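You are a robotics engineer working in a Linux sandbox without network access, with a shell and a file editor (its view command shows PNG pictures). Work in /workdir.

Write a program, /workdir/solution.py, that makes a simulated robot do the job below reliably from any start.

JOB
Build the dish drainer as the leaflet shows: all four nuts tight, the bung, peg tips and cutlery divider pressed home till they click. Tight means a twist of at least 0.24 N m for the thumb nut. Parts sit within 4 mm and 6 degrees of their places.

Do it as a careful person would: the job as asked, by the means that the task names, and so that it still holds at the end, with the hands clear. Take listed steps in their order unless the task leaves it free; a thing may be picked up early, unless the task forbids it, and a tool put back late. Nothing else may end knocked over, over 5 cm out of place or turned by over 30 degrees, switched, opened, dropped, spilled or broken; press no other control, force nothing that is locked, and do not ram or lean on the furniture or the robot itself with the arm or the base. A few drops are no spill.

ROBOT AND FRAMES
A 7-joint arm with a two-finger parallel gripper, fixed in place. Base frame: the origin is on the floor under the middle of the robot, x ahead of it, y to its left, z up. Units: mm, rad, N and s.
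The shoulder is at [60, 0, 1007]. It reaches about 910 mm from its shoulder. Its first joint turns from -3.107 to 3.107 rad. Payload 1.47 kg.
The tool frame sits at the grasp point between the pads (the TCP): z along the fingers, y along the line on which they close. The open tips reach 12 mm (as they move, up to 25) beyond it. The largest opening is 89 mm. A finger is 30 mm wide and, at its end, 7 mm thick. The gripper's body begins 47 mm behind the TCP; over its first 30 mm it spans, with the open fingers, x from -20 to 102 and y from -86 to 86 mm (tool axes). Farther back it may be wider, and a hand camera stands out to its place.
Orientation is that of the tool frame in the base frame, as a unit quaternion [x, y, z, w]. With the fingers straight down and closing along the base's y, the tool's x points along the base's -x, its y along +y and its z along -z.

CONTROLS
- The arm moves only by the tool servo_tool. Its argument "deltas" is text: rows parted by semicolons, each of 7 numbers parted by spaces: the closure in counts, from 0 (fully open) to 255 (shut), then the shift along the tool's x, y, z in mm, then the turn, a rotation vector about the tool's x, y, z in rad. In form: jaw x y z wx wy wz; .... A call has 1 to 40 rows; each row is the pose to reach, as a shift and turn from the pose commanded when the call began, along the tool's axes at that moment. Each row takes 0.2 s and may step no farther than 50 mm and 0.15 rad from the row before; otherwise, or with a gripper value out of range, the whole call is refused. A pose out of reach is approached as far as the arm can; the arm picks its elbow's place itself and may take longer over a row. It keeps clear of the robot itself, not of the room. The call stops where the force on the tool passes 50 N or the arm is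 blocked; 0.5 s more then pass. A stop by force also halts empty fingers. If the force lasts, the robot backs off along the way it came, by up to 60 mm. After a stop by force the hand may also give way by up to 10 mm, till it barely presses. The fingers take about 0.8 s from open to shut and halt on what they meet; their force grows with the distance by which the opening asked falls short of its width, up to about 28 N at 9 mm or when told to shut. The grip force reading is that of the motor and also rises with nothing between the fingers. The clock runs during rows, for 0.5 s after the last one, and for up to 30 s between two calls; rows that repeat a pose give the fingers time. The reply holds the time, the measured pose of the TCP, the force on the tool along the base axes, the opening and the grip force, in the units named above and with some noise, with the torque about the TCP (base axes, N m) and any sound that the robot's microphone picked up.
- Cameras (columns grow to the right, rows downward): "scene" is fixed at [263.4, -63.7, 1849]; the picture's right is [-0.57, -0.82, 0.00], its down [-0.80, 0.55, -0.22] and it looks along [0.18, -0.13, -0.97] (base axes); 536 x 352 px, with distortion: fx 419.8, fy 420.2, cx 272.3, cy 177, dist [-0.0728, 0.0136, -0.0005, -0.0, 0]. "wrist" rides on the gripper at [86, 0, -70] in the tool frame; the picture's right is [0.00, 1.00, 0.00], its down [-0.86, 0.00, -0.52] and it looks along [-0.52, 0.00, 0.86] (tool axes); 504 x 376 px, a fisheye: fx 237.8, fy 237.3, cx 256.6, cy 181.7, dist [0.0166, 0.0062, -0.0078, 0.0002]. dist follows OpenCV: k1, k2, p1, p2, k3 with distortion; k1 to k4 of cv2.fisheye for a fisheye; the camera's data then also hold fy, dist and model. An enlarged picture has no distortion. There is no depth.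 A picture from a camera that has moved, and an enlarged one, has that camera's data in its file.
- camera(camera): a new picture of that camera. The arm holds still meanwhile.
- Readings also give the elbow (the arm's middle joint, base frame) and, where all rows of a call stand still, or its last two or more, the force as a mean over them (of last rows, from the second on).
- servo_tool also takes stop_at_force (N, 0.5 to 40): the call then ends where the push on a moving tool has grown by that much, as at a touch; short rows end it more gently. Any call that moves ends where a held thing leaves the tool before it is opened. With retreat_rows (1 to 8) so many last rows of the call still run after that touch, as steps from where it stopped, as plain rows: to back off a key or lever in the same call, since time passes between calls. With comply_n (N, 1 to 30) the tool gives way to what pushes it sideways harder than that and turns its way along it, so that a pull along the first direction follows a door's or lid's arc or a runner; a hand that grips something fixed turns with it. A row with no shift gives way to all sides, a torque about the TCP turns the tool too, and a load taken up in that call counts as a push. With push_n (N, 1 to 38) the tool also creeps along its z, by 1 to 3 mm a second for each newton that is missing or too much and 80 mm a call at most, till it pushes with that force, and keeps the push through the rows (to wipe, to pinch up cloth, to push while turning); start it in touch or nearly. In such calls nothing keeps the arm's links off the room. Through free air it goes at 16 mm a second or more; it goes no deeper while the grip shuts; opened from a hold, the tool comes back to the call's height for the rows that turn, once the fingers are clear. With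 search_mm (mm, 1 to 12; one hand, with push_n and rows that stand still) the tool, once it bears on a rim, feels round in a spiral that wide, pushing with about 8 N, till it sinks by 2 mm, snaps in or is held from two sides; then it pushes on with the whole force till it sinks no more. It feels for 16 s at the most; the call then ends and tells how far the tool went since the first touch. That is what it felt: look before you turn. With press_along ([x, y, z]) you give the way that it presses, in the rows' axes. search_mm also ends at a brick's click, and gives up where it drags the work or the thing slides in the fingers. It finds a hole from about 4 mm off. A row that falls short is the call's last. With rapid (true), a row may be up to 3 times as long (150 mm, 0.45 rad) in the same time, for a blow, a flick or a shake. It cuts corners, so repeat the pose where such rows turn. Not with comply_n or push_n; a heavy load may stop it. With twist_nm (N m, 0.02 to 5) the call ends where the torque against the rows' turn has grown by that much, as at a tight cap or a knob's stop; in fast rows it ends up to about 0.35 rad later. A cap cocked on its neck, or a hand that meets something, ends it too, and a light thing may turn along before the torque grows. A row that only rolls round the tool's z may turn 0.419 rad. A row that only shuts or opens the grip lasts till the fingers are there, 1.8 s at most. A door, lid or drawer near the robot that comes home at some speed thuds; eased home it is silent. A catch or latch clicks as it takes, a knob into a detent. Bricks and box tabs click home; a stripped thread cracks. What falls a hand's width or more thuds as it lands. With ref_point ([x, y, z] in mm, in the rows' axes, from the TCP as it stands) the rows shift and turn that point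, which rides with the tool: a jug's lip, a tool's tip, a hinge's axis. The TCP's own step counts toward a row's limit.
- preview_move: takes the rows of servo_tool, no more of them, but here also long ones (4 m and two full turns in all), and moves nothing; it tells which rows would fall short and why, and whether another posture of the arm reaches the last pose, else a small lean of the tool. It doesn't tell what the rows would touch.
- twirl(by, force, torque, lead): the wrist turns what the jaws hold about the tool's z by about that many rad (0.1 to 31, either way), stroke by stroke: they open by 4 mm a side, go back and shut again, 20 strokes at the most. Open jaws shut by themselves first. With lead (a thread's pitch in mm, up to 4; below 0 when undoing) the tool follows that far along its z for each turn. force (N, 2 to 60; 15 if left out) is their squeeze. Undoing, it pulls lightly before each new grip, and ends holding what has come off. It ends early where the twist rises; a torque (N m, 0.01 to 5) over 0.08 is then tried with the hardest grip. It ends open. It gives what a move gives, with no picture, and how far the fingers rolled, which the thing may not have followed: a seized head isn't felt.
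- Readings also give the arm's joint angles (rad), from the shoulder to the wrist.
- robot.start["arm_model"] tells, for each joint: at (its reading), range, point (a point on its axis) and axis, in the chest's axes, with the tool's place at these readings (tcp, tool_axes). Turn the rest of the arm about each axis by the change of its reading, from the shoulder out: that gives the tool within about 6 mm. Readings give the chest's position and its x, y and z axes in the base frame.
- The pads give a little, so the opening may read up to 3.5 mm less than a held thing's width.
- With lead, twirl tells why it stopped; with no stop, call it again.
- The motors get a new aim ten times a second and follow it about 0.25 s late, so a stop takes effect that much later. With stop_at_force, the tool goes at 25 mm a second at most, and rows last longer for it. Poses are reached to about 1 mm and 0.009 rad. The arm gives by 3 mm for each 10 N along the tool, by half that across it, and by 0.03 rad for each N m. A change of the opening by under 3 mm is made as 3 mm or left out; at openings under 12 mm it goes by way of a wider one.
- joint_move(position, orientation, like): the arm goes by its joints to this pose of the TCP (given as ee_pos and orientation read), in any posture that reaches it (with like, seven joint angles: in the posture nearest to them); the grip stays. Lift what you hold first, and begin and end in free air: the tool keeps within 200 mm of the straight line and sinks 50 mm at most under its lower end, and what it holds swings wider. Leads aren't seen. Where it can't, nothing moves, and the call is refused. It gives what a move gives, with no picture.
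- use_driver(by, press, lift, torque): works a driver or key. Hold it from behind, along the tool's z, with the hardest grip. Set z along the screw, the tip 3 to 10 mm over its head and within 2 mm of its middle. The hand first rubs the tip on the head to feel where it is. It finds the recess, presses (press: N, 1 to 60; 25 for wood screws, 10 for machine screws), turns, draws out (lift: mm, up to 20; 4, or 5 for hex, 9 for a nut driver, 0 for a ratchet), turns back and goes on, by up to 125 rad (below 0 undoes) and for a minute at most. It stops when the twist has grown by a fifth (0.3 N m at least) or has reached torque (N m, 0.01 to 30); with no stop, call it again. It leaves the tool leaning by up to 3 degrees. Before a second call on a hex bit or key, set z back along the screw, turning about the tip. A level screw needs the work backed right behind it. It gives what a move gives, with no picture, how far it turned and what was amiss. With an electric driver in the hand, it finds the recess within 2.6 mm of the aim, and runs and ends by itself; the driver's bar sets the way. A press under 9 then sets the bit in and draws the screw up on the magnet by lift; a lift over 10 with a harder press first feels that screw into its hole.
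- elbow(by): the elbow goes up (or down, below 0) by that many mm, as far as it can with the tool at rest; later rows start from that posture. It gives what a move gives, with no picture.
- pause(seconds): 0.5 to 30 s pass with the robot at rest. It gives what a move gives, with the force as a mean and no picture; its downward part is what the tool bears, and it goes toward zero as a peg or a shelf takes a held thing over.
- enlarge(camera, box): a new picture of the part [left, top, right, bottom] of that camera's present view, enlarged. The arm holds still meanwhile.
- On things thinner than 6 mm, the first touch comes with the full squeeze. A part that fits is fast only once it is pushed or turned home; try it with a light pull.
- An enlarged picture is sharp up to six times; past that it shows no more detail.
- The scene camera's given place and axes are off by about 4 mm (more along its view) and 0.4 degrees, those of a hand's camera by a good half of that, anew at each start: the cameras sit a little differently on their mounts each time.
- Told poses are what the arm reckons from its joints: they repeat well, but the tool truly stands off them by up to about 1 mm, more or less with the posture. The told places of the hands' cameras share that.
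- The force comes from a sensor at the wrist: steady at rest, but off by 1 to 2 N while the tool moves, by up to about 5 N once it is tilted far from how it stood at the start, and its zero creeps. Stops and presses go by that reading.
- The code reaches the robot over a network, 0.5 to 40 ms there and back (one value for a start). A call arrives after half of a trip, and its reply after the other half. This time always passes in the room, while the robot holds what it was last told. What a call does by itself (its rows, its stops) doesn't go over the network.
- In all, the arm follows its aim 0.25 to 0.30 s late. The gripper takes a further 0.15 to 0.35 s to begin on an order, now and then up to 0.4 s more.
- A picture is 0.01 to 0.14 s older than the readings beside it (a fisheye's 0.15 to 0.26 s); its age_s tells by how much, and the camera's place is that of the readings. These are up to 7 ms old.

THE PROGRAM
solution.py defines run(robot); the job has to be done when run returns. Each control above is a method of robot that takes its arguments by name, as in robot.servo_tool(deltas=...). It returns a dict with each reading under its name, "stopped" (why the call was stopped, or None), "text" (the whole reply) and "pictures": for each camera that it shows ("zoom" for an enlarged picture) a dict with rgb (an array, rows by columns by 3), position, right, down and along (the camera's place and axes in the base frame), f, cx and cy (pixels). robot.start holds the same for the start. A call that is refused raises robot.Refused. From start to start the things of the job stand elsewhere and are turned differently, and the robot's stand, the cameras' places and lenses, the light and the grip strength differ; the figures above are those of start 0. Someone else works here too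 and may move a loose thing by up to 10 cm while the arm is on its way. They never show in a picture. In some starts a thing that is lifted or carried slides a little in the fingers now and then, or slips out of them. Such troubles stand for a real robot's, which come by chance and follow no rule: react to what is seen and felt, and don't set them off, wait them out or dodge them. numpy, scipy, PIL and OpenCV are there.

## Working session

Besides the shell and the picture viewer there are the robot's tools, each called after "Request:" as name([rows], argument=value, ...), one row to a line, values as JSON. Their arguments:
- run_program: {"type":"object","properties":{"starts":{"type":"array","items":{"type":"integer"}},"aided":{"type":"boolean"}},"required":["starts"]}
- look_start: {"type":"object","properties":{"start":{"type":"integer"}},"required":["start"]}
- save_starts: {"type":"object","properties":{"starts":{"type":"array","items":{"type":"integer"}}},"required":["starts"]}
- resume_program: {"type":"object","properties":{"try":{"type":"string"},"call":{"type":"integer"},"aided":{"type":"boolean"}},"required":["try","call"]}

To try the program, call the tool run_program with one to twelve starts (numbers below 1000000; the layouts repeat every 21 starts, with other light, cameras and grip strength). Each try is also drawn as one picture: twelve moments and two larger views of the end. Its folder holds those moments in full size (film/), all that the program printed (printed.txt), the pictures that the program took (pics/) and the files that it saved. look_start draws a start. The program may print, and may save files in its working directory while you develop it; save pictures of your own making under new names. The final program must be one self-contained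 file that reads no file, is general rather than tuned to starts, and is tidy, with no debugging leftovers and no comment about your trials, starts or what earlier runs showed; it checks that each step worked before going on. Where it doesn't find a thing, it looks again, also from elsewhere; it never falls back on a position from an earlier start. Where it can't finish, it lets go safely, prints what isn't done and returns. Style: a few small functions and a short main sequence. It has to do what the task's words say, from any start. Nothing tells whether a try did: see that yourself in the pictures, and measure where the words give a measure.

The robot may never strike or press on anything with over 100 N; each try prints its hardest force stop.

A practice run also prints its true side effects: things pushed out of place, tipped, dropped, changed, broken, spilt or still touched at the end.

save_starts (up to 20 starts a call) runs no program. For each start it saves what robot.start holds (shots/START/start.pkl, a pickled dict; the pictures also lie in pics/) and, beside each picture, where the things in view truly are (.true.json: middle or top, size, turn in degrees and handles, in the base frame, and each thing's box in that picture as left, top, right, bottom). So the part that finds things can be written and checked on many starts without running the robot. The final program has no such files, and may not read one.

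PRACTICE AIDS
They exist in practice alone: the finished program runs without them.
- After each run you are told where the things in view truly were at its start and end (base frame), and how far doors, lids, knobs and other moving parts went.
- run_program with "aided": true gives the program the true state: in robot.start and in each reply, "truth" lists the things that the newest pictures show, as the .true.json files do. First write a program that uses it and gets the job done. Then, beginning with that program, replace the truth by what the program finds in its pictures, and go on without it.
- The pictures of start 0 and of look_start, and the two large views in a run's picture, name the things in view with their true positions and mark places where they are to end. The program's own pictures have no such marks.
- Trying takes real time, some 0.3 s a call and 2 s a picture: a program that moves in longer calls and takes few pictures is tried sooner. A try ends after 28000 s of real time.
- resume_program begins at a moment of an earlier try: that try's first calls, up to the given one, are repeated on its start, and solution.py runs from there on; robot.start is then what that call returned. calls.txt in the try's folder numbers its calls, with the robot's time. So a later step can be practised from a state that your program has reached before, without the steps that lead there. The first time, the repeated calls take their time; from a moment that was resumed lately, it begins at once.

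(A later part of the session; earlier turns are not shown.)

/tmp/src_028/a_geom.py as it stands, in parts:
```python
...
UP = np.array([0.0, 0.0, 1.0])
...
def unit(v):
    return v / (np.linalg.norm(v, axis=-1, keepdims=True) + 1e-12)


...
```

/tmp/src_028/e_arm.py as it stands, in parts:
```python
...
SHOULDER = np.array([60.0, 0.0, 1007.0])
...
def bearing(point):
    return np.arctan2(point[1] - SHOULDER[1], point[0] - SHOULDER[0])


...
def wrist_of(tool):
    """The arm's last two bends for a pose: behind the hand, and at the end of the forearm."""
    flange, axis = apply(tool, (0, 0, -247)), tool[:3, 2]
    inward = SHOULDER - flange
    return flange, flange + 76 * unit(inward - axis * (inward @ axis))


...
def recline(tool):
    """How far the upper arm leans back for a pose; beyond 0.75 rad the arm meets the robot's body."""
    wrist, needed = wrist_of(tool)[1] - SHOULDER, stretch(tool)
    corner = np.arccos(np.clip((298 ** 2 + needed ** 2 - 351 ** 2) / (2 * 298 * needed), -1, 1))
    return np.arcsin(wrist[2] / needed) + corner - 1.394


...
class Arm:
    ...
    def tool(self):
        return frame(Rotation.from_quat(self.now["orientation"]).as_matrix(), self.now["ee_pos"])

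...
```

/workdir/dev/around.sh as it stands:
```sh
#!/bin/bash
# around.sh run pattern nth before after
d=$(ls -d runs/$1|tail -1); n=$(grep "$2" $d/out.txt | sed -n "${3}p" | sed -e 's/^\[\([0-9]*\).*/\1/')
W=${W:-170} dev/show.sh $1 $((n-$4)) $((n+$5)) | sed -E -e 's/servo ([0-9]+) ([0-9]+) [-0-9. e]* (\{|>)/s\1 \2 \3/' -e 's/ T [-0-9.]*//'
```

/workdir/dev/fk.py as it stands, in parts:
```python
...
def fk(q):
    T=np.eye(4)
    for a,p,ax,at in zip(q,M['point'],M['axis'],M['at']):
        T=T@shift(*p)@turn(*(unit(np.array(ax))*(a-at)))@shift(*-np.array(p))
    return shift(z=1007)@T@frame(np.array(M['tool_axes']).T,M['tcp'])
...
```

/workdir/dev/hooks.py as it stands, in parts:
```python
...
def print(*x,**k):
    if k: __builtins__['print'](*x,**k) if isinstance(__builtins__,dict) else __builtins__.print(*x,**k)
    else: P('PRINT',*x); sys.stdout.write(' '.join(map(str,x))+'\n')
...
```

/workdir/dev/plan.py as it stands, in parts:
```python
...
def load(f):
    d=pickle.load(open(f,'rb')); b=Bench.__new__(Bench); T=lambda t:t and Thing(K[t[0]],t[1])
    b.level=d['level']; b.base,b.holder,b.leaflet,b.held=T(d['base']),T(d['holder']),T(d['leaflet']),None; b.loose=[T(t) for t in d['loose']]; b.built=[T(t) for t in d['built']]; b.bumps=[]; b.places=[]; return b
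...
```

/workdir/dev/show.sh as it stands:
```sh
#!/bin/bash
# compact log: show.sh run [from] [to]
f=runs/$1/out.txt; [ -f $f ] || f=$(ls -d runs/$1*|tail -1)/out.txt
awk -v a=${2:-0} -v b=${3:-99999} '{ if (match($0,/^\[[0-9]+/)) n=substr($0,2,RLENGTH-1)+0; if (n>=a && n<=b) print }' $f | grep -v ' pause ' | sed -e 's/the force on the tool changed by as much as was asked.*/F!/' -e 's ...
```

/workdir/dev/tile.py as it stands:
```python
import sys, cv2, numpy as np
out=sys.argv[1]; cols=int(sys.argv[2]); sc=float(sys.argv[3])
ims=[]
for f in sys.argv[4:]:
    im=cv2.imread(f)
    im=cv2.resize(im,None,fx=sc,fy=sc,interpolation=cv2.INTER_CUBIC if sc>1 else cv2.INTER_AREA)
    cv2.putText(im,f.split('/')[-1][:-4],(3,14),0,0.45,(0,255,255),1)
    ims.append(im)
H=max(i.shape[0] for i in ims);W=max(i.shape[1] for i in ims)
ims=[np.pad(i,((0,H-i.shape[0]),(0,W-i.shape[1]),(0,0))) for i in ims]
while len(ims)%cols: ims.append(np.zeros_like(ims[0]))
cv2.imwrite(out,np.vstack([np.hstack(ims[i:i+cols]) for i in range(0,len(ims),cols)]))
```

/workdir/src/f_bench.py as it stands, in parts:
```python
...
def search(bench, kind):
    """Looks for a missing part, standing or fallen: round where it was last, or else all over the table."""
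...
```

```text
truly, at the end (base frame, mm): dish drainer base middle [463.0, -190.0, 761.0], turned -87.0 degrees; bamboo rail middle [475.0, -189.0, 762.0], turned -87.0 degrees; bamboo rail middle [385.0, -194.0, 762.0], turned -87.0 degrees; plate hoop middle [393.0, -461.0, 795.0], turned -87.0 degrees; plate hoop middle [394.0, -497.0, 795.0], turned -87.0 degrees; plate hoop middle [396.0, -533.0, 795.0], turned -87.0 degrees; plate hoop middle [398.0, -564.0, 795.0], turned -87.0 degrees; plate hoop middle [400.0, -605.0, 795.0], turned -87.0 degrees; glass peg middle [493.0, -466.0, 801.0], turned -87.0 degrees; glass peg middle [496.0, -526.0, 801.0], turned -87.0 degrees; glass peg middle [499.0, -585.0, 801.0], turned -87.0 degrees; cutlery cup middle [423.0, 203.0, 790.0], turned -143.0 degrees; drain bung middle [526.0, -366.0, 751.0], turned -173.0 degrees; thumb nut middle [469.0, -69.0, 783.0], turned -146.0 degrees; thumb nut middle [405.0, -68.0, 766.0], turned 49.0 degrees; thumb nut middle [482.0, -309.0, 783.0], turned -68.0 degrees
trying again: the bung slipped out of the fingers
trying again: the bung is not as it was
trying again: the bung is out of reach or hemmed in
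trying again: the bung is out of reach or hemmed in
trying again: the bung is out of reach or hemmed in
trying again: the bung is out of reach or hemmed in
trying again: the bung is out of reach or hemmed in
trying again: the bung is out of reach or hemmed in
trying again: the bung is out of reach or hemmed in
trying again: the bung is out of reach or hemmed in
trying again: the bung is out of reach or hemmed in
trying again: no bung is to be seen
trying again: the rail is not as it was
trying again: the rail slipped out of the fingers
trying again: the rail slipped out of the fingers
trying again: the rail did not go in
trying again: the rail did not go in
trying again: the rail did not go in
trying again: the rail did not go in
trying again: the nut slipped out of the fingers
trying again: the nut did not go in
trying again: the nut slipped out of the fingers
trying again: the nut slipped out of the fingers
trying again: the nut is not as it was
trying again: the nut does not go in as it is held
trying again: the nut is not as it was
trying again: the nut did not go in
trying again: the arm did not get to its goal
trying again: the arm did not get to its goal
trying again: the arm did not get to its goal
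trying again: the arm did not get to its goal
trying again: the arm did not get to its goal
trying again: the arm did not get to its goal
trying again: the arm did not get to its goal

start 11: the program ran to its end; ended at 1919 s after 1057 calls; force stops 0; side effects: none; picture: runs/030_start11/film.png
truly, at the start (base frame, mm): dish drainer base middle [499.0, -117.0, 761.0], turned -90.0 degrees; bamboo rail middle [544.0, 107.0, 749.0], turned -178.0 degrees; bamboo rail middle [311.0, 274.0, 749.0], turned 92.0 degrees; plate hoop middle [451.0, -423.0, 795.0], turned -96.0 degrees; plate hoop middle [447.0, -459.0, 795.0], turned -96.0 degrees; plate hoop middle [444.0, -495.0, 795.0], turned -96.0 degrees; plate hoop middle [441.0, -526.0, 795.0], turned -96.0 degrees; plate hoop middle [437.0, -567.0, 795.0], turned -96.0 degrees; glass peg middle [549.0, -443.0, 801.0], turned -96.0 degrees; glass peg middle [544.0, -502.0, 801.0], turned -96.0 degrees; glass peg middle [538.0, -562.0, 801.0], turned -96.0 degrees; cutlery cup middle [416.0, 211.0, 790.0], turned -5.0 degrees; drain bung middle [329.0, -185.0, 753.0], turned 169.0 degrees; thumb nut middle [303.0, -45.0, 748.0], turned 43.0 degrees; thumb nut middle [314.0, -367.0, 748.0], turned 133.0 degrees; thumb nut middle [414.0, -313.0, 748.0], turned -122.0 degrees
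truly, at the end (base frame, mm): dish drainer base middle [498.0, -117.0, 761.0], turned -90.0 degrees; bamboo rail middle [511.0, -117.0, 762.0], turned 90.0 degrees; bamboo rail middle [421.0, -117.0, 762.0], turned -90.0 degrees; plate hoop middle [465.0, -116.0, 804.0], turned -90.0 degrees; plate hoop middle [466.0, -81.0, 804.0], turned -90.0 degrees; plate hoop middle [466.0, -189.0, 804.0], turned -90.0 degrees; plate hoop middle [466.0, -152.0, 804.0], turned -90.0 degrees; plate hoop middle [466.0, -44.0, 804.0], turned -90.0 degrees; glass peg middle [572.0, 2.0, 810.0], turned -30.0 degrees; glass peg middle [573.0, -142.0, 810.0], turned -105.0 degrees; cutlery cup middle [573.0, -222.0, 803.0], turned -117.0 degrees; drain bung middle [370.0, -159.0, 751.0], turned 69.0 degrees; thumb nut middle [510.0, 3.0, 783.0], turned 141.0 degrees; thumb nut middle [367.0, -333.0, 748.0], turned 143.0 degrees; thumb nut middle [420.0, 3.0, 783.0], turned 177.0 degrees; thumb nut middle [511.0, -237.0, 783.0], turned -25.0 degrees
trying again: the bung slipped out of the fingers
trying again: the bung is not as it was
trying again: the bung is out of reach or hemmed in
trying again: the bung is out of reach or hemmed in
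trying again: the bung is out of reach or hemmed in
trying again: the bung is out of reach or hemmed in
trying again: the bung is out of reach or hemmed in
trying again: the bung is out of reach or hemmed in
trying again: the bung is out of reach or hemmed in
trying again: the bung is out of reach or hemmed in
trying again: the bung is out of reach or hemmed in
trying again: the bung is out of reach or hemmed in
trying again: the rail slipped out of the fingers
trying again: the rail slipped out of the fingers
trying again: the nut slipped out of the fingers
trying again: the nut does not go in as it is held
trying again: the nut is not as it was
trying again: the nut slipped out of the fingers
trying again: the nut slipped out of the fingers
trying again: the tip slipped out of the fingers
trying again: the tip is not as it was
trying again: the tip slipped out of the fingers
trying again: the tip slipped out of the fingers
trying again: the tip is not as it was
trying again: the tip does not go in as it is held
trying again: the tip is not as it was
trying again: the cup slipped out of the fingers
trying again: the divider slipped out of the fingers

start 13: the program ran to its end; ended at 1148 s after 669 calls; force stops 0; side effects: dr nut1 on the floor; picture: runs/030_start13/film.png
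truly, at the start (base frame, mm): dish drainer base middle [466.0, 335.0, 761.0], turned -45.0 degrees; bamboo rail middle [317.0, 470.0, 749.0], turned 47.0 degrees; bamboo rail middle [230.0, 529.0, 749.0], turned 35.0 degrees; plate hoop middle [615.0, 109.0, 795.0], turned -52.0 degrees; plate hoop middle [638.0, 81.0, 795.0], turned -52.0 degrees; plate hoop middle [660.0, 53.0, 795.0], turned -52.0 degrees; plate hoop middle [679.0, 28.0, 795.0], turned -52.0 degrees; plate hoop middle [705.0, -4.0, 795.0], turned -52.0 degrees; glass peg middle [700.0, 164.0, 801.0], turned -52.0 degrees; glass peg middle [737.0, 117.0, 801.0], turned -52.0 degrees; glass peg middle [774.0, 69.0, 801.0], turned -52.0 degrees; cutlery cup middle [190.0, 629.0, 790.0], turned -149.0 degrees; drain bung middle [363.0, 121.0, 753.0], turned -159.0 degrees; thumb nut middle [536.0, 126.0, 748.0], turned -54.0 degrees; thumb nut middle [313.0, 166.0, 748.0], turned -66.0 degrees; thumb nut middle [305.0, 232.0, 748.0], turned 73.0 degrees
truly, at the end (base frame, mm): dish drainer base middle [466.0, 335.0, 761.0], turned -45.0 degrees; bamboo rail middle [475.0, 343.0, 762.0], turned -45.0 degrees; bamboo rail middle [432.0, 332.0, 781.0], turned -143.0 degrees; plate hoop middle [615.0, 109.0, 795.0], turned -52.0 degrees; plate hoop middle [638.0, 81.0, 795.0], turned -52.0 degrees; plate hoop middle [660.0, 53.0, 795.0], turned -52.0 degrees; plate hoop middle [679.0, 28.0, 795.0], turned -52.0 degrees; plate hoop middle [705.0, -4.0, 795.0], turned -52.0 degrees; glass peg middle [700.0, 164.0, 801.0], turned -52.0 degrees; glass peg middle [737.0, 117.0, 801.0], turned -52.0 degrees; glass peg middle [774.0, 69.0, 801.0], turned -52.0 degrees; cutlery cup middle [190.0,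 629.0, 790.0], turned -149.0 degrees; drain bung middle [455.0, 299.0, 767.0], turned -109.0 degrees; thumb nut middle [389.0, 428.0, 783.0], turned -144.0 degrees; thumb nut middle [560.0, 259.0, 783.0], turned 43.0 degrees; thumb nut middle [500.0, 347.0, 766.0], turned -43.0 degrees
trying again: the bung slipped out of the fingers
trying again: the bung is not as it was
trying again: the rail slipped out of the fingers
trying again: the rail slipped out of the fingers
trying again: the rail is not as it was
trying again: the rail is not as it was
trying again: the rail is not as it was
trying again: the fingers missed the rail
trying again: the fingers missed the rail
trying again: the fingers missed the rail
trying again: the fingers missed the rail
trying again: the rail is out of reach or hemmed in
trying again: the fingers missed the rail
trying again: the fingers missed the rail
trying again: the fingers missed the rail
trying again: the nut slipped out of the fingers
trying again: the arm did not get to its goal
trying again: the nut did not go in
trying again: the nut has moved in the fingers
trying again: the nut slipped out of the fingers
trying again: the nut is out of reach or hemmed in
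trying again: no nut is to be seen
trying again: the nut is out of reach or hemmed in
trying again: the nut is out of reach or hemmed in
trying again: the nut is out of reach or hemmed in
trying again: the nut is out of reach or hemmed in
trying again: the nut is out of reach or hemmed in
trying again: the nut is out of reach or hemmed in
trying again: the nut is out of reach or hemmed in
trying again: the nut is out of reach or hemmed in
trying again: the nut is out of reach or hemmed in

start 16: the program ran to its end; ended at 456 s after 291 calls; force stops 0; side effects: none; picture: runs/030_start16/film.png
truly, at the start (base frame, mm): dish drainer base middle [478.0, 366.0, 761.0], turned -45.0 degrees; bamboo rail middle [274.0, 502.0, 749.0], turned 50.0 degrees; bamboo rail middle [137.0, 707.0, 749.0], turned 144.0 degrees; plate hoop middle [597.0, 141.0, 795.0], turned -45.0 degrees; plate hoop middle [623.0, 115.0, 795.0], turned -45.0 degrees; plate hoop middle [648.0, 90.0, 795.0], turned -45.0 degrees; plate hoop middle [670.0, 67.0, 795.0], turned -45.0 degrees; plate hoop middle [699.0, 39.0, 795.0], turned -45.0 degrees; glass peg middle [675.0, 204.0, 801.0], turned -45.0 degrees; glass peg middle [717.0, 162.0, 801.0], turned -45.0 degrees; glass peg middle [759.0, 119.0, 801.0], turned -45.0 degrees; cutlery cup middle [380.0, 739.0, 790.0], turned 114.0 degrees; drain bung middle [575.0, 6.0, 753.0], turned -129.0 degrees; thumb nut middle [355.0, 216.0, 748.0], turned -168.0 degrees; thumb nut middle [233.0, 374.0, 748.0], turned -41.0 degrees; thumb nut middle [470.0, 142.0, 748.0], turned -169.0 degrees
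truly, at the end (base frame, mm): dish drainer base middle [478.0, 366.0, 761.0], turned -45.0 degrees; bamboo rail middle [487.0, 374.0, 762.0], turned -45.0 degrees; bamboo rail middle [422.0, 311.0, 762.0], turned -45.0 degrees; plate hoop middle [597.0, 141.0, 795.0], turned -45.0 degrees; plate hoop middle [623.0, 115.0, 795.0], turned -45.0 degrees; plate hoop middle [648.0, 90.0, 795.0], turned -45.0 degrees; plate hoop middle [670.0, 67.0, 795.0], turned -45.0 degrees; plate hoop middle [699.0, 39.0, 795.0], turned -45.0 degrees; glass peg middle [675.0, 204.0, 801.0], turned -45.0 degrees; glass peg middle [717.0, 162.0, 801.0], turned -45.0 degrees; glass peg middle [759.0, 119.0, 801.0], turned -45.0 degrees; cutlery cup middle [380.0, 739.0, 790.0], turned 114.0 degrees; drain bung middle [467.0, 330.0, 767.0], turned 20.0 degrees; thumb nut middle [400.0, 412.0, 761.0], turned 170.0 degrees; thumb nut middle [470.0, 142.0, 748.0], turned -169.0 degrees; thumb nut middle [502.0, 53.0, 748.0], turned -139.0 degrees
trying again: the bung slipped out of the fingers
trying again: the bung is not as it was
trying again: the rail slipped out of the fingers
trying again: the rail slipped out of the fingers
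trying again: the nut slipped out of the fingers
trying again: the arm did not get to its goal
trying again: the arm did not get to its goal
trying again: the arm did not get to its goal
trying again: the arm did not get to its goal
trying again: the arm did not get to its goal
trying again: the arm did not get to its goal
trying again: the arm did not get to its goal
trying again: the arm did not get to its goal
trying again: the arm did not get to its goal
trying again: the arm did not get to its goal
trying again: the arm did not get to its goal
trying again: the arm did not get to its goal
trying again: the arm did not get to its goal
trying again: the arm did not get to its goal
trying again: the arm did not get to its goal
trying again: the arm did not get to its goal
trying again: the arm did not get to its goal
trying again: the arm did not get to its goal
trying again: the arm did not get to its goal
trying again: the arm did not get to its goal
trying again: the arm did not get to its goal
trying again: the arm did not get to its goal
trying again: the arm did not get to its goal

start 17: the program ran to its end; ended at 1637 s after 1010 calls; force stops 0; side effects: none; picture: runs/030_start17/film.png
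truly, at the start (base frame, mm): dish drainer base middle [454.0, -186.0, 761.0], turned -89.0 degrees; bamboo rail middle [422.0, 5.0, 749.0], turned 0.0 degrees; bamboo rail middle [381.0, 95.0, 749.0], turned 3.0 degrees; plate hoop middle [384.0, -495.0, 795.0], turned -88.0 degrees; plate hoop middle [385.0, -531.0, 795.0], turned -88.0 degrees; plate hoop middle [387.0, -567.0, 795.0], turned -88.0 degrees; plate hoop middle [388.0, -598.0, 795.0], turned -88.0 degrees; plate hoop middle [390.0, -639.0, 795.0], turned -88.0 degrees; glass peg middle [484.0, -500.0, 801.0], turned -88.0 degrees; glass peg middle [487.0, -560.0, 801.0], turned -88.0 degrees; glass peg middle [489.0, -620.0, 801.0], turned -88.0 degrees; cutlery cup middle [537.0, 180.0, 790.0], turned -70.0 degrees; drain bung middle [237.0, -687.0, 753.0], turned -8.0 degrees; thumb nut middle [250.0, -97.0, 748.0], turned -95.0 degrees; thumb nut middle [247.0, -256.0, 748.0], turned 44.0 degrees; thumb nut middle [262.0, -149.0, 748.0], turned 78.0 degrees
truly, at the end (base frame, mm): dish drainer base middle [454.0, -185.0, 761.0], turned -89.0 degrees; bamboo rail middle [377.0, -188.0, 762.0], turned -89.0 degrees; bamboo rail middle [467.0, -185.0, 762.0], turned -89.0 degrees; plate hoop middle [421.0, -152.0, 804.0], turned -88.0 degrees; plate hoop middle [420.0, -114.0, 804.0], turned -88.0 degrees; plate hoop middle [423.0, -222.0, 804.0], turned -88.0 degrees; plate hoop middle [421.0, -186.0, 804.0], turned -88.0 degrees; plate hoop middle [423.0, -256.0, 804.0], turned 92.0 degrees; glass peg middle [526.0, -65.0, 810.0], turned -44.0 degrees; glass peg middle [528.0, -138.0, 810.0], turned -74.0 degrees; glass peg middle [529.0, -209.0, 810.0], turned -88.0 degrees; cutlery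 cup middle [531.0, -290.0, 803.0], turned -114.0 degrees; drain bung middle [422.0, -204.0, 767.0], turned 165.0 degrees; thumb nut middle [373.0, -67.0, 783.0], turned -88.0 degrees; thumb nut middle [469.0, -305.0, 783.0], turned 39.0 degrees; thumb nut middle [463.0, -65.0, 783.0], turned -61.0 degrees
trying again: the bung slipped out of the fingers
trying again: the bung is not as it was
trying again: the bung does not go in as it is held
trying again: the rail slipped out of the fingers
trying again: the rail slipped out of the fingers
trying again: the rail did not go in
trying again: the rail did not go in
trying again: the rail did not go in
trying again: the rail did not go in
trying again: the nut slipped out of the fingers
trying again: the nut slipped out of the fingers
trying again: the nut slipped out of the fingers
trying again: the nut is not as it was
trying again: the tip slipped out of the fingers
trying again: the tip slipped out of the fingers
trying again: the tip is not as it was
trying again: the tip slipped out of the fingers
trying again: the tip is not as it was
trying again: the tip does not go in as it is held
trying again: the cup slipped out of the fingers
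trying again: the divider slipped out of the fingers

start 19: the program ran to its end; ended at 2420 s after 1385 calls; force stops 0; side effects: none; picture: runs/030_start19/film.png
truly, at the start (base frame, mm): dish drainer base middle [487.0, -31.0, 761.0], turned -90.0 degrees; bamboo rail middle [556.0, 182.0, 749.0], turned -4.0 degrees; bamboo rail middle [532.0, 278.0, 749.0], turned -11.0 degrees; plate hoop middle [609.0, -333.0, 795.0], turned -114.0 degrees; plate hoop middle [594.0, -366.0, 795.0], turned -114.0 degrees; plate hoop middle [579.0, -399.0, 795.0], turned -114.0 degrees; plate hoop middle [566.0, -427.0, 795.0], turned -114.0 degrees; plate hoop middle [549.0, -464.0, 795.0], turned -114.0 degrees; glass peg middle [696.0, -383.0, 801.0], turned -114.0 degrees; glass peg middle [671.0, -438.0, 801.0], turned -114.0 degrees; glass peg middle [646.0, -492.0, 801.0], turned -114.0 degrees; cutlery cup middle [488.0, 383.0, 790.0], turned 124.0 degrees; drain bung middle [666.0, -195.0, 753.0], turned -156.0 degrees; thumb nut middle [677.0, 82.0, 748.0], turned -5.0 degrees; thumb nut middle [307.0, -109.0, 748.0], turned -10.0 degrees; thumb nut middle [424.0, -275.0, 748.0], turned 109.0 degrees
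truly, at the end (base frame, mm): dish drainer base middle [487.0, -32.0, 761.0], turned -90.0 degrees; bamboo rail middle [410.0, -31.0, 762.0], turned -90.0 degrees; bamboo rail middle [500.0, -31.0, 762.0], turned 90.0 degrees; plate hoop middle [455.0, -31.0, 804.0], turned -90.0 degrees; plate hoop middle [454.0, 5.0, 804.0], turned -90.0 degrees; plate hoop middle [455.0, -104.0, 804.0], turned -90.0 degrees; plate hoop middle [455.0, -67.0, 804.0], turned -90.0 degrees; plate hoop middle [454.0, 41.0, 804.0], turned -90.0 degrees; glass peg middle [562.0, 87.0, 810.0], turned -60.0 degrees; glass peg middle [562.0, 15.0, 810.0], turned -45.0 degrees; glass peg middle [562.0, -58.0, 810.0], turned -75.0 degrees; cutlery cup middle [564.0, -138.0, 803.0], turned 42.0 degrees; drain bung middle [454.0, -50.0, 767.0], turned -51.0 degrees; thumb nut middle [409.0, 88.0, 783.0], turned 138.0 degrees; thumb nut middle [500.0, -152.0, 783.0], turned -45.0 degrees; thumb nut middle [435.0, -235.0, 748.0], turned -164.0 degrees
trying again: the bung slipped out of the fingers
trying again: the bung is not as it was
trying again: the bung does not go in as it is held
trying again: the rail is not as it was
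trying again: the rail slipped out of the fingers
trying again: the rail slipped out of the fingers
trying again: the nut slipped out of the fingers
trying again: the nut slipped out of the fingers
trying again: the nut does not go in as it is held
trying again: the nut is not as it was
trying again: the nut does not go in as it is held
trying again: the nut does not go in as it is held
trying again: the nut is not as it was
trying again: the nut did not go in
trying again: the nut did not go in
trying again: the nut slipped out of the fingers
trying again: the nut does not go in as it is held
trying again: the nut is not as it was
trying again: the nut does not go in as it is held
trying again: the nut is not as it was
trying again: the nut does not go in as it is held
trying again: the nut does not go in as it is held
trying again: the nut is not as it was
trying again: the nut did not go in
trying again: the tip slipped out of the fingers
trying again: the tip is not as it was
trying again: the tip slipped out of the fingers
trying again: the tip is not as it was
trying again: the tip is out of reach or hemmed in
trying again: the tip is not as it was
trying again: the tip is out of reach or hemmed in
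trying again: the tip is out of reach or hemmed in
trying again: the tip is out of reach or hemmed in
trying again: the tip is out of reach or hemmed in
trying again: the tip is out of reach or hemmed in
trying again: the tip is out of reach or hemmed in
trying again: the tip is out of reach or hemmed in
trying again: the tip is out of reach or hemmed in
trying again: the tip is out of reach or hemmed in
trying again: the tip is out of reach or hemmed in
trying again: the cup slipped out of the fingers
trying again: the divider slipped out of the fingers
```

```bash
cd /workdir; for r in runs/030*; do echo "${r#runs/}: drops $(grep -c ' DROP' $r/out.txt) notdropped $(grep -c 'NOT DROP' $r/out.txt) $(grep FAILED $r/out.txt | awk '{printf "%s %s; ",$1,$4}')"; done; W=210 dev/around.sh 030_start16 'did not get' 1 9 4 | grep -v any_poses
```

```text
030_start1: drops 10 notdropped 1 [942 tip; [1258 cup; 
030_start10: drops 6 notdropped 0 [269 bung; [685 nut; 
030_start11: drops 11 notdropped 0 [197 bung; 
030_start13: drops 7 notdropped 1 [391 rail; [669 nut; 
030_start16: drops 4 notdropped 0 [265 nut; [291 nut; 
030_start17: drops 11 notdropped 0 
030_start19: drops 10 notdropped 0 [1271 tip; 
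030_start2: drops 14 notdropped 4 [331 rail; 
030_start3: drops 5 notdropped 0 [387 rail; [699 nut; 
030_start4: drops 13 notdropped 2 
030_start6: drops 5 notdropped 0 [601 rail; [861 nut; 
030_start8: drops 3 notdropped 0 [321 rail; [495 rail; 
[236 396]    fit sight NUT [118] 0.65 at [405.47 395.31 769.75] d [ 0.74 -0.18  0.11] [-0.68 -0.67  0.3 ] 0.1s
[237 397]    s1 135 > 401.6 384.8 802.5 F 0.8 -0.5 -0.2 w 42.0
[238 399]    s5 135 {'stop_at_force': 8} > 401.8 385.2 779.8 F 0.9 0.1 0.0 w 42.0
[239 400]    s1 255 > 401.9 385.2 779.7 F 1.1 -0.3 0.0 w 25.6
[240 401]    s4 255 > 402.1 384.8 803.8 F 0.6 -0.5 -0.8 w 25.6
[242 402]    fit sight_held NUT [119] 0.65 at [406.3  394.74 793.78] d [ 0.2  -0.09  0.03] [ 0.43  0.21 -0.  ] 0.1s
[242 402]    fit sight_held NUT [120] 0.65 at [406.28 394.66 794.12] d [ 0.19 -0.17  0.37] [0.36 0.25 0.  ] 0.0s
[242 402]    fit sight_held NUT [121] 0.65 at [406.28 394.74 793.81] d [ 0.18 -0.09  0.06] [ 0.71  0.28 -0.01] 0.5s
[243 402]    fit sight_held NUT [122] 0.65 at [406.38 394.67 793.85] d [ 0.08 -0.06  0.07] [-0.04 -0.04 -0.  ] 0.1s
[243 402]    fit sight_held NUT [123] 0.65 at [406.38 394.68 793.83] d [ 0.09 -0.05  0.06] [ 0.12 -0.06  0.  ] 0.0s
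[243 402]    fit sight_held NUT [124] 0.66 at [406.32 394.61 794.24] d [ 0.02 -0.13  0.46] [-0.    0.08 -0.  ] 0.6s
[243 402]    REST 56.5 [273. 502. 753.] lean 90 polar [554.5    0.55   0.    -0.56]
[243 402]    WAY nut corners 0 n 20 z [54, 61, 60, 58, 58, 60, 60, 49, 48, 46] 44
[244 409]    s19 255 > 365.9 422.0 812.7 F 0.4 0.0 -0.7 w 25.6 out of reach, approached as far as the arm can: row 7 (row 7: joint 1 at its end (1 is at the should
[245 410] PRINT trying again: the arm did not get to its goal
[245 410]    WAY nut corners 0 n 8 z [59, 58, 66, 75, 75, 75, 73, 296] 295
[246 414]    s17 255 > 365.7 419.3 812.8 F 0.4 0.5 -0.7 w 25.6 out of reach, approached as far as the arm can: row 2 (row 2: joint 1 at its end (1 is at the shoulde
[247 415] PRINT trying again: the arm did not get to its goal
[247 415]    WAY nut corners 0 n 8 z [59, 59, 70, 77, 77, 77, 72, 296] 295
[248 416]    s17 255 > 365.8 417.7 814.2 F 1.0 -0.2 -0.7 w 25.6 out of reach, approached as far as the arm can: row 2 (row 2: joint 1 at its end (1 is at the sh
[249 417] PRINT trying again: the arm did not get to its goal
[249 417]    WAY nut corners 0 n 8 z [60, 60, 72, 77, 77, 77, 71, 296] 295
```

```bash
cd /workdir; J(){ grep -E "^\[($2) " runs/$1/out.txt | grep ' J' | sed -E 's/^(\[[0-9]+) .* > ([-0-9. ]+) F.* (J[-0-9.,]+)(.*)/\1 \2 \3 \4/' | cut -c1-${3:-110}; }; J 030_start16 '20[0-9]|21[0-9]|22[0-9]|23[0-9]|24[0-4]' | awk 'NR%3==0'; J 030_start16 244 400; for s in 1 2 4 10 13; do n=$(grep 'did not get' runs/030_start$s/out.txt | head -1 | sed -e 's/^\[\([0-9]*\).*/\1/'); echo "-- $s"; J 030_start$s "$((n-2))|$((n-1))" 260; done; python3 -c "
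import pickle;d=pickle.load(open('shots/0/start.pkl','rb'));print([ (j['range']) for j in d['arm_model']['joints']] if isinstance(d['arm_model'],dict) and 'joints' in d['arm_model'] else d['arm_model'])"; cat dev/fk.py | head -30
```

```text
[202 234.3 374.8 889.3 J1.1,-0.1,0.1,2.4,0.0,0.9,0.1 
[207 354.3 217.5 786.2 J0.8,0.0,-0.2,2.6,0.0,0.5,0.1 
[210 355.7 218.0 768.0 J0.8,0.1,-0.2,2.6,0.0,0.4,0.1 
[213 393.8 423.5 822.2 J1.0,0.4,-0.1,1.9,0.0,0.8,0.1 
[216 394.0 423.1 889.8 J1.0,0.3,-0.1,1.9,0.0,0.9,0.1 
[220 278.1 367.1 1040.1 J1.1,-0.5,-0.0,2.4,-0.0,0.8,0.0 
[224 419.0 297.3 910.2 J0.9,-0.2,-0.2,2.6,-0.1,0.2,0.1 
[231 401.3 385.1 904.7 J2.5,-0.8,-1.7,2.7,0.1,-0.6,-0.9 
[235 400.3 385.1 806.5 J2.7,-1.1,-2.1,2.6,-0.1,-0.8,-1.1 
[239 401.9 385.2 779.7 J2.8,-1.1,-2.1,2.6,-0.1,-0.8,-1.1 
[244 365.9 422.0 812.7 J3.1,-1.3,-1.6,2.2,1.3,-1.1,-1.9  out of reach, approached as far as the arm can: row 7
[244 365.9 422.0 812.7 J3.1,-1.3,-1.6,2.2,1.3,-1.1,-1.9  out of reach, approached as far as the arm can: row 7 (row 7: joint 1 at its end (1 is at the shoulder); short by 7.0 mm and 0.07 rad)
-- 1
[955 235.2 601.6 858.0 J0.9,0.7,0.5,1.5,-0.4,1.1,0.2 
[956 235.2 601.7 858.0 J0.9,0.7,0.5,1.5,-0.4,1.1,0.2 
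-- 2
[777 498.2 -582.7 803.1 J-0.6,1.0,-0.5,1.3,0.6,0.7,-0.3 
[778 498.2 -582.7 803.1 J-0.6,1.0,-0.5,1.3,0.6,0.7,-0.3 
-- 4
[307 352.9 342.9 815.8 J0.8,0.2,0.1,2.3,-0.0,0.7,-0.0 
[308 352.8 342.9 815.6 J0.8,0.2,0.1,2.3,-0.0,0.7,-0.0 
-- 10
[671 445.6 -69.4 837.7 J0.2,0.7,-0.9,1.9,-2.2,-1.3,-2.7 
[672 471.8 -73.5 841.8 J-0.1,0.7,-0.1,1.5,-3.1,-1.2,-3.1  out of reach, approached as far as the arm can: row 16 (row 16: joint 5, 7 at its end (1 is at the shoulder); short by 2.0 mm and 0.07 rad)
-- 13
[457 423.1 245.8 822.0 J1.3,0.2,-0.7,2.3,0.2,0.7,-0.2 
[458 422.7 245.8 822.1 J1.3,0.2,-0.7,2.3,0.2,0.7,-0.2 
{'at': [-1.19468, -0.21555, -0.011, 2.08811, -0.00279, 1.26955, 1.93557], 'range': [[-3.05433, 3.05433], [-2.02458, 2.05949], [-3.05433, 3.05433], [-0.05236, 3.15905], [-3.05433, 3.05433], [-1.65806, 3.10669], [-3.05433, 3.05433]], 'point': [[60.0, 0.0, 0.0], [60.0, 0.0, 0.0], [37.0, 58.3, 286.2], [55.3, 10.4, 297.4], [180.4, -316.6, 269.6], [180.4, -316.6, 269.6], [207.6, -387.5, 172.6]], 'axis': [[0.0, 0.0, 1.0], [0.9301, 0.3673, 0.0], [-0.0785, 0.1989, 0.9769], [0.934, 0.3572, 0.0024], [0.3417, -0.8916, -0.2972], [0.9337, 0.358, -0.0003], [-0.0005, 0.0005, -1.0]], 'slides': [False, False, False, False, False, False, False], 'tcp': [207.5, -387.4, 22.8], 'tool_axes': [[-1.0, -0.0014, 0.0005], [-0.0014, 1.0, 0.0005], [-0.0005, 0.0005, -1.0]]}
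exec(open('/workdir/dev/base.py').read())
M=pickle.load(open('/workdir/shots/0/start.pkl','rb'))['arm_model']
def fk(q):
    T=np.eye(4)
    for a,p,ax,at in zip(q,M['point'],M['axis'],M['at']):
        T=T@shift(*p)@turn(*(unit(np.array(ax))*(a-at)))@shift(*-np.array(p))
    return shift(z=1007)@T@frame(np.array(M['tool_axes']).T,M['tcp'])
def posture(tool):
    w=apply(tool,(0,0,-247))-SHOULDER; out=np.hypot(*w[:2])-76; d=np.hypot(out,w[2])
    up=np.arctan2(out,w[2])-np.arccos((298**2+d*d-351**2)/(2*298*d))-0.177
    bend=np.arccos((d*d-298**2-351**2)/(2*298*351))+0.4
    return np.r_[bearing(tool[:3,3]),up,0,bend,0,np.pi-up-bend,to_polar(tool)[3]]
def ik(tool,q0,j3):
    f=lambda q:np.r_[to_twist(inv(tool)@fk(q))*[1,1,1,300,300,300],(q[2]-j3)*300]
    r=least_squares(f,q0); return r.x,r.cost
if __name__=='__main__':
  for r in (215,300,400,500,620):
    for z in (890,1040):
        T=from_polar([0,r,z,0,0,0,0]); q0=posture(T); o=[]
        q=q0
        for j3 in np.arange(0.1,1.6,0.1):
            q,c=ik(T,q,j3)
            if round(j3,1) in(0.5,1.0,1.5):
                D=np.array([fk(q+(q0-q)*s)[:3,3]-T[:3,3] for s in np.linspace(0,1,11)]); o.append('j3 %.1f j1 %.2f j2 %.2f j7 %.2f dev %.0f dz %.0f c%.0f'%(j3,q[0],q[1],q[6],np.linalg.norm(D,axis=1).max(),D[:,2].min(),c))
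        print(r,z,'err %.1f'%np.linalg.norm(fk(q0)[:3,3]-T[:3,3]),q0[[1,3,5]],' | '.join(o))
```

```bash
cd /workdir/dev; cat > post.py <<'E'
# leaning poses met in runs: the wrist's bend by the simple model against the arm's real posture
import re
exec(open('/workdir/dev/fk.py').read().split("if __name__")[0])
def bend(tool):
    flange,wrist=wrist_of(tool); w=wrist-SHOULDER; a=bearing(wrist); back=recline(tool)-0.177
    out=np.array([np.cos(a),np.sin(a),0]); side=np.cross(UP,out)
    elbow=298*(np.cos(back)*UP-np.sin(back)*out); fore=unit(w-elbow)
    return tool[:3,2]@np.cross(side,fore),tool[:3,2]@side
rows=[]
for r in sorted(glob.glob('/workdir/runs/030*')):
    last=None
    for l in open(r+'/out.txt'):
        m=re.search(r"stop_at_force': [48]\} >.* J([-0-9.,]+)",l)
        if m:
            q=np.array(m.group(1).split(','),float); T=fk(q)
            if T[2,2]>-0.93 or abs(q[2])>0.6: rows.append((r[-2:],l.split()[0],*np.round(bend(T),2),round(recline(T),2),q))
rows.sort(key=lambda r:r[2])
for r in rows: print(*r[:5],r[5][[1,2,4,5]])
E
python3 post.py | awk '{printf "%s%s", $0, (NR%2?"   |   ":"\n")}' | sed 's/  */ /g' | head -50
```

```text
11 [936 -0.88 0.02 -0.66 [ 0.7 -0.3 0. -1.3] | t4 [870 -0.88 0.01 -0.7 [ 0.7 -0.1 0. -1.3]
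17 [886 -0.86 0.01 -0.6 [ 0.7 0.5 0.2 -1.3] | 19 [592 -0.83 0.09 -0.55 [ 0.8 -0.1 0.2 -1.4]
19 [412 -0.81 -0.19 -0.52 [ 0.9 0.4 0.5 -1.5] | 19 [374 -0.77 -0.32 -0.5 [ 0.9 0.4 0.6 -1.5]
19 [643 -0.77 -0.28 -0.48 [ 0.8 0.3 0.6 -1.4] | t4 [361 -0.77 0.0 -0.58 [ 0.6 -0.3 -0.1 -1.1]
t6 [861 -0.77 -0.04 -0.48 [ 0.5 -0.2 0.1 -1.1] | 10 [655 -0.76 0.05 -0.48 [ 0.5 -0.1 -0.2 -1.1]
t4 [80 -0.76 -0.24 -0.55 [-1. 2.4 0.3 -1. ] | t6 [731 -0.75 -0.04 -0.49 [-0.5 1.9 3. 0.5]
t6 [749 -0.73 -0.05 -0.51 [ 0.6 0.5 0.3 -1.1] | t6 [759 -0.73 -0.05 -0.51 [ 0.6 0.5 0.3 -1.1]
17 [800 -0.7 0.04 -0.57 [ 0.6 0.3 -0. -1. ] | 16 [238 -0.66 0.32 -0.5 [-1.1 -2.1 -0.1 -0.8]
19 [680 -0.57 -0.62 -0.45 [ 0.3 0.2 -2.2 1. ] | 19 [731 -0.55 -0.06 -0.49 [ 0.5 -0.1 0.1 -0.8]
19 [323 -0.53 0.66 -0.33 [-1.2 -2.1 -0.3 -0.5] | 19 [464 -0.48 -0.18 -0.44 [ 0.3 0.5 -2.5 0.4]
13 [93 -0.47 -0.34 -0.27 [ 0.1 0.8 -2.3 0.5] | 19 [82 -0.47 -0.07 -0.77 [ 0.8 -0.3 -0. -0.7]
t2 [160 -0.45 -0.13 -0.17 [ 0. -0.9 -2.7 0.2] | 11 [382 -0.36 -0.46 -0.18 [ 0. 0.1 -2.1 0.5]
t8 [293 -0.17 -0.23 -0.2 [ 0.3 1.1 -2. 0.4] | t4 [723 -0.07 -0.86 -0.33 [ 0.2 0.4 -1.7 1.1]
t4 [1002 -0.02 0.56 -0.27 [ 0.2 -0.3 1.7 0.6] | t4 [771 0.02 -0.83 -0.41 [ 0.4 0.7 -1.7 1.2]
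t4 [821 0.02 0.05 -0.29 [ 0.3 0.3 0.2 -0.2] | t8 [229 0.03 -0.17 -0.17 [ 0.3 1. -1.7 0.3]
t1 [135 0.14 0.87 -0.42 [ 0.4 -0.7 1.6 1.3] | t2 [81 0.15 -0.77 -0.21 [ 0.1 0.3 -1.5 0.9]
11 [886 0.16 -0.25 -0.39 [ 0.4 0.3 -1.4 0.3] | t8 [242 0.19 -0.33 -0.11 [ 0.1 0.3 -1.3 0.3]
t8 [253 0.2 -0.32 -0.11 [ 0.1 0.4 -1.3 0.3] | t8 [80 0.41 0.84 -0.59 [-1.3 -2. -0.3 0.6]
t2 [91 0.44 0.66 -0.24 [ 0.2 -0.4 1.2 0.9] | 19 [94 0.53 -0.7 -0.79 [ 0.8 0.3 -1.2 1.1]
17 [830 0.57 -0.08 -1.49 [ 1.5 -0. -0.2 0.4] | t4 [1056 0.58 0.04 -0.0 [-0. 0.7 0.1 0.4]
10 [605 0.59 0.77 -0.48 [-1.3 -2. -0.4 0.8] | 17 [756 0.63 -0.01 -0.22 [ 0.3 -0.7 0.4 0.5]
t2 [341 0.63 -0.03 -0.2 [ 0.3 -0.8 0.4 0.5] | 17 [705 0.64 -0.0 -0.14 [ 0.2 -0.8 0.3 0.5]
17 [116 0.68 0.73 -0.74 [-1.4 -1.9 -0.4 1.1] | 17 [127 0.68 0.48 -0.92 [-1. -2.6 0.1 0.7]
t2 [741 0.68 0.61 -0.5 [-1. -2. -0.3 0.8] | t6 [810 0.68 0.73 -0.69 [-1.2 -2. -0.1 1.1]
t1 [145 0.69 0.51 -0.29 [0.3 0.5 0.6 0.8] | t1 [27 0.7 0.03 -0.31 [ 0.4 0.7 -0.4 0.6]
11 [480 0.73 0.05 -0.36 [-0.7 -2.1 -0.8 0.8] | t8 [304 0.78 -0.05 -0.14 [ 0.2 0.8 -0.3 0.7]
t6 [324 0.82 -0.56 -0.64 [ 0.7 0.5 -0.9 1.5] | t2 [806 0.83 -0.08 -1.35 [ 1.4 -0.5 0.5 0.8]
t4 [90 0.84 0.45 -0.47 [-0.6 2.4 0.9 1.3] | 17 [476 0.87 0.39 -0.22 [ 0.3 -0.8 0.7 1.2]
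t6 [336 0.88 0.41 -0.4 [0.4 0.3 0.4 1.1] | t1 [93 0.9 -0.43 -0.6 [ 0.6 -0.2 -0.4 1.3]
11 [810 0.91 -0.31 -0.78 [ 0.8 0.3 -0.5 1.7] | 19 [1055 0.94 -0.02 -0.1 [ 0.1 -0.2 0. 1. ]
t8 [90 0.97 0.08 -0.92 [-1. -2.6 -0.3 1.6] | 10 [615 0.99 -0.02 -0.45 [ 0.5 -0.5 0.2 1.2]
19 [334 1.0 0.1 -0.78 [ 0.8 -0.3 0.3 1.4] | 19 [386 1.0 0.04 -0.76 [ 0.8 -0.4 0.3 1.4]
19 [424 1.0 0.04 -0.76 [ 0.8 -0.4 0.3 1.4] | 19 [602 1.0 0.0 -0.79 [ 0.9 -0.6 0.4 1.5]
19 [655 1.0 0.04 -0.76 [ 0.8 -0.4 0.3 1.4] | 19 [691 1.0 0.08 -0.78 [ 0.8 0.3 -0.1 1.4]
t4 [782 1.0 0.05 -0.76 [ 0.8 0.4 -0.2 1.4] | 
```

```bash
cd /workdir; W=170 dev/around.sh 030_start1 'did not get' 1 8 30 | grep -v -E 'any_poses' | cut -c1-150 | head -44
```

```text
[949 1573]    fit sight CUP [995] 0.97 at [256.33 672.99 740.4 ] d [ 0.24 -0.04 -0.  ] [0. 0. 0.] 0.1s
[950 1574]    s1 46 > 255.7 672.6 866.7 F -0.4 0.3 0.4 w 72.8
[951 1575]    s1 46 > 257.0 672.9 867.1 F -0.3 0.3 0.4 w 72.8
[952 1577]    s8 46 {'stop_at_force': 8} > 257.0 672.7 830.5 F -0.2 0.2 0.5 w 72.8
[953 1579]    s1 255 > 256.8 672.7 830.7 F -0.3 0.4 0.4 w 56.4
[954 1580]    s3 255 > 256.3 672.8 853.9 F -0.2 0.4 -0.5 w 56.4
[954 1580]    WAY cup corners 3 n 60 z [23, 26, 26, 26, 32, 32, 32, 32, 32, 34] 65
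[954 1580] DROP cup [256. 673. 764.]
[955 1587]    s5 255 > 235.2 601.6 858.0 F -0.6 1.0 2.9 w 56.4
[956 1588]    s1 255 > 235.2 601.7 858.0 F -0.7 1.0 3.0 w 56.4
[956 1588] NOT DROPPED
[957 1589] PRINT trying again: the arm did not get to its goal
[957 1589]    WAY cup corners 3 n 56 z [26, 26, 26, 26, 32, 32, 32, 32, 32, 32, 34, 65] 65
[958 1602]    s40 255 > 484.6 79.2 862.1 F -0.2 0.3 -0.1 w 55.9
[959 1606]    s16 255 > 551.3 270.1 895.7 F -0.2 0.2 -0.4 w 55.9
[961 1607]    fit sight_fixture BASE [996] 0.28 at [427.01 305.61 740.97] d [-0.18 -1.41  0.57] [0.04 0.18 0.01] 0.2s
[961 1607]    WAY cup corners 0 n 16 z [65, 66, 66, 116, 124, 130, 130, 131, 131, 131, 131, 131, 129, 128, 125, 213] 212
[962 1616]    s21 255 > 373.6 191.6 1040.4 F 0.0 0.0 -0.9 w 55.6
[964 1616]    WAY cup corners 0 n 8 z [213, 116, 116, 116, 116, 116, 116, 213] 212
[965 1622]    s15 255 > 304.9 274.2 1040.1 F -0.5 -0.1 -0.9 w 55.6
[967 1624]    WAY cup corners 0 n 18 z [213, 119, 122, 124, 127, 129, 130, 132, 132, 131, 131, 145, 144, 144, 125, 119, 71, 66] 65
[968 1634]    s24 255 > 551.7 270.5 896.2 F 0.0 0.2 0.1 w 55.6
[970 1635]    fit sight_fixture BASE [997] 0.28 at [426.99 305.8  741.01] d [ 0.03 -0.89  0.61] [ 0.    0.11 -0.13] 0.2s
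[970 1635]    WAY cup corners 0 n 16 z [66, 66, 66, 116, 124, 130, 130, 130, 132, 132, 133, 131, 129, 128, 125, 213] 212
[971 1644]    s21 255 > 373.6 192.0 1040.8 F -0.3 0.2 -0.7 w 55.6
[973 1645]    WAY cup corners 0 n 8 z [213, 116, 116, 116, 116, 116, 116, 213] 212
[974 1651]    s15 255 > 304.0 274.2 1040.7 F -0.2 0.1 -1.0 w 55.6
[976 1652]    WAY cup corners 0 n 18 z [213, 119, 122, 124, 127, 129, 130, 132, 132, 131, 131, 145, 144, 144, 125, 119, 71, 66] 65
[977 1661]    s24 255 > 552.0 269.7 896.4 F -0.3 0.3 -0.6 w 55.6
[979 1662]    fit sight_fixture BASE [998] 0.28 at [427.04 305.66 740.86] d [-0.23 -0.96  0.46] [-0.01  0.14 -0.13] 0.2s
[979 1662]    WAY cup corners 0 n 16 z [66, 66, 66, 116, 124, 130, 130, 131, 132, 132, 133, 131, 129, 128, 125, 213] 212
[980 1671]    s21 255 > 373.4 191.9 1040.7 F -0.3 0.1 -1.0 w 55.6
[982 1672]    WAY cup corners 0 n 8 z [213, 116, 116, 116, 116, 116, 116, 213] 212
[983 1678]    s15 255 > 304.4 273.9 1040.6 F -0.2 0.2 -1.2 w 55.6
[985 1679] PRINT trying again: the base does not show clearly
[985 1679]    WAY cup corners 0 n 18 z [213, 119, 122, 124, 127, 129, 130, 132, 132, 131, 131, 145, 144, 144, 125, 119, 71, 66] 65
[986 1689]    s24 255 > 552.7 270.0 897.0 F -0.4 0.6 -0.1 w 55.6
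```

```bash
cd /workdir; python3 dev/tile.py /tmp/t.png 2 1.2 runs/030_start1/fits/996.jpg runs/030_start1/fits/995.jpg; for r in runs/028* runs/030_start{4,11,17,19,2}; do echo -n "$(grep 'sight_fixture BASE' $r/out.txt | awk '{print $7}' | sort -n | head -3 | tr '\n' ' ')| "; done
```

```text
0.53 0.58 0.63 | 0.55 0.64 0.64 | 0.52 0.60 0.64 | 0.49 0.60 0.63 | 0.62 0.64 0.68 | 0.49 0.57 0.60 | 0.55 0.62 0.62 | 0.53 0.62 0.64 | 0.58 0.63 0.64 | 0.55 0.61 0.62 | 0.57 0.58 0.59 | 0.53 0.61 0.63 | 0.51 0.57 0.60 | 0.45 0.62 0.63 | 0.47 0.50 0.53 | 
```

View /tmp/t.png

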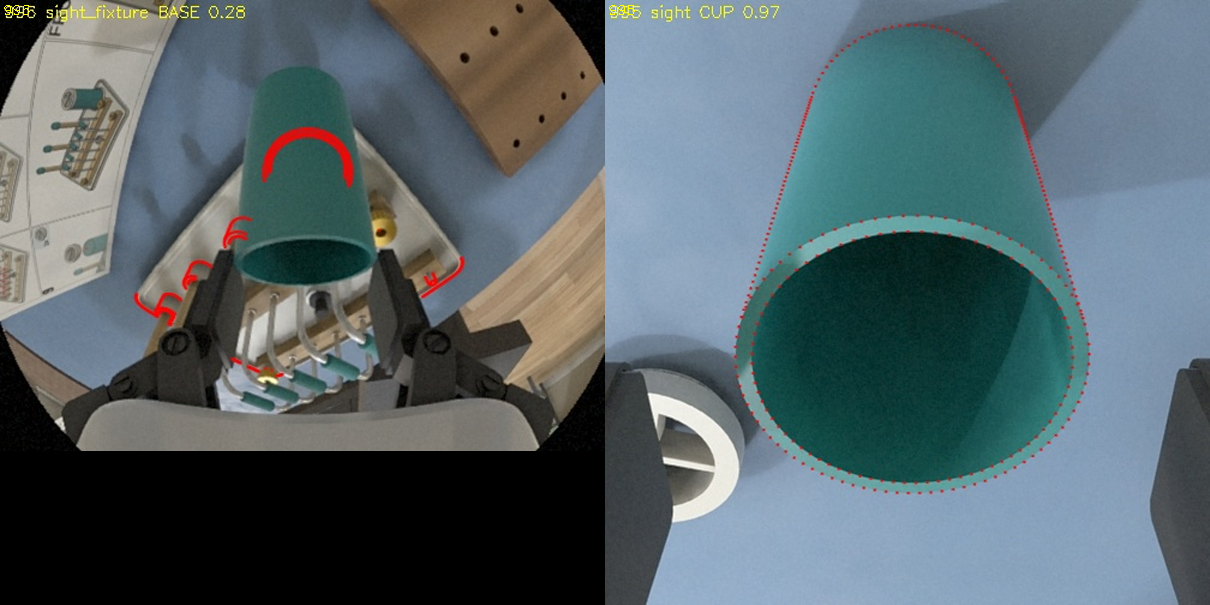

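```bash
cd /workdir; last(){ awk -v n=$2 '{c=substr($1,2)+0} c<=n && /EXAMINE/ && !/None/ {l=$0} END{print l}' runs/030_start$1/out.txt; }; F=""; for x in "1 942" "10 269" "11 197" "13 669" "19 1271" "3 387" "3 699" "6 861" "8 495"; do l=$(last $x); echo "$x: $l" | sed -e 's/array//' -e 's/  */ /g' | cut -c1-150; id=$(echo "$l" | sed -E 's/.*\[([0-9]+), [0-9]+\]\)$/\1/'); f=runs/030_start${x% *}/fits/$(printf %03d $id).jpg; cp $f /tmp/s${x% *}_${x#* }.jpg; F="$F /tmp/s${x% *}_${x#* }.jpg"; done; python3 dev/tile.py /tmp/t.png 3 0.85 $F
```

```text
1 942: [942 1552] EXAMINE tip [556. 276.] (([542.9, 274. , 765.3]), 'lean 98', True) 12.2s ('0.72', [992, 993])
10 269: [223 412] EXAMINE bung [ 529. -357.] (([ 530.3, -353.9, 755.1]), 'lean 110', True) 16.1s ('0.68', [543, 544])
11 197: [197 427] EXAMINE bung [ 371. -157.] (([ 357.7, -154. , 755.3]), 'lean 110', True) 17.7s ('0.79', [573, 574])
13 669: [669 1148] EXAMINE nut [502. 352.] (([493.6, 341.4, 765.8]), 'lean 90', True) 14.7s ('0.75', [1091, 1092])
19 1271: [1271 2237] EXAMINE tip [358. 86.] (([364.9, 79.4, 750.3]), 'lean 88', True) 12.0s ('0.76', [1560, 1561])
3 387: [387 632] EXAMINE rail [393. 489.] (([380.7, 488.7, 776. ]), 'lean 104', True) 13.1s ('0.76', [502, 503])
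3 699: [693 1185] EXAMINE nut [341. 386.] (([338.9, 382.8, 739.7]), 'lean 0', False) 15.0s ('0.83', [1105, 1106])
6 861: [852 1515] EXAMINE nut [388. 361.] (([386.4, 359.9, 756.4]), 'lean 179', True) 13.9s ('0.66', [1479, 1480])
8 495: [486 736] EXAMINE rail [533. 37.] (([533.1, 25.4, 756.6]), 'lean 106', True) 13.1s ('0.82', [354, 355])
```

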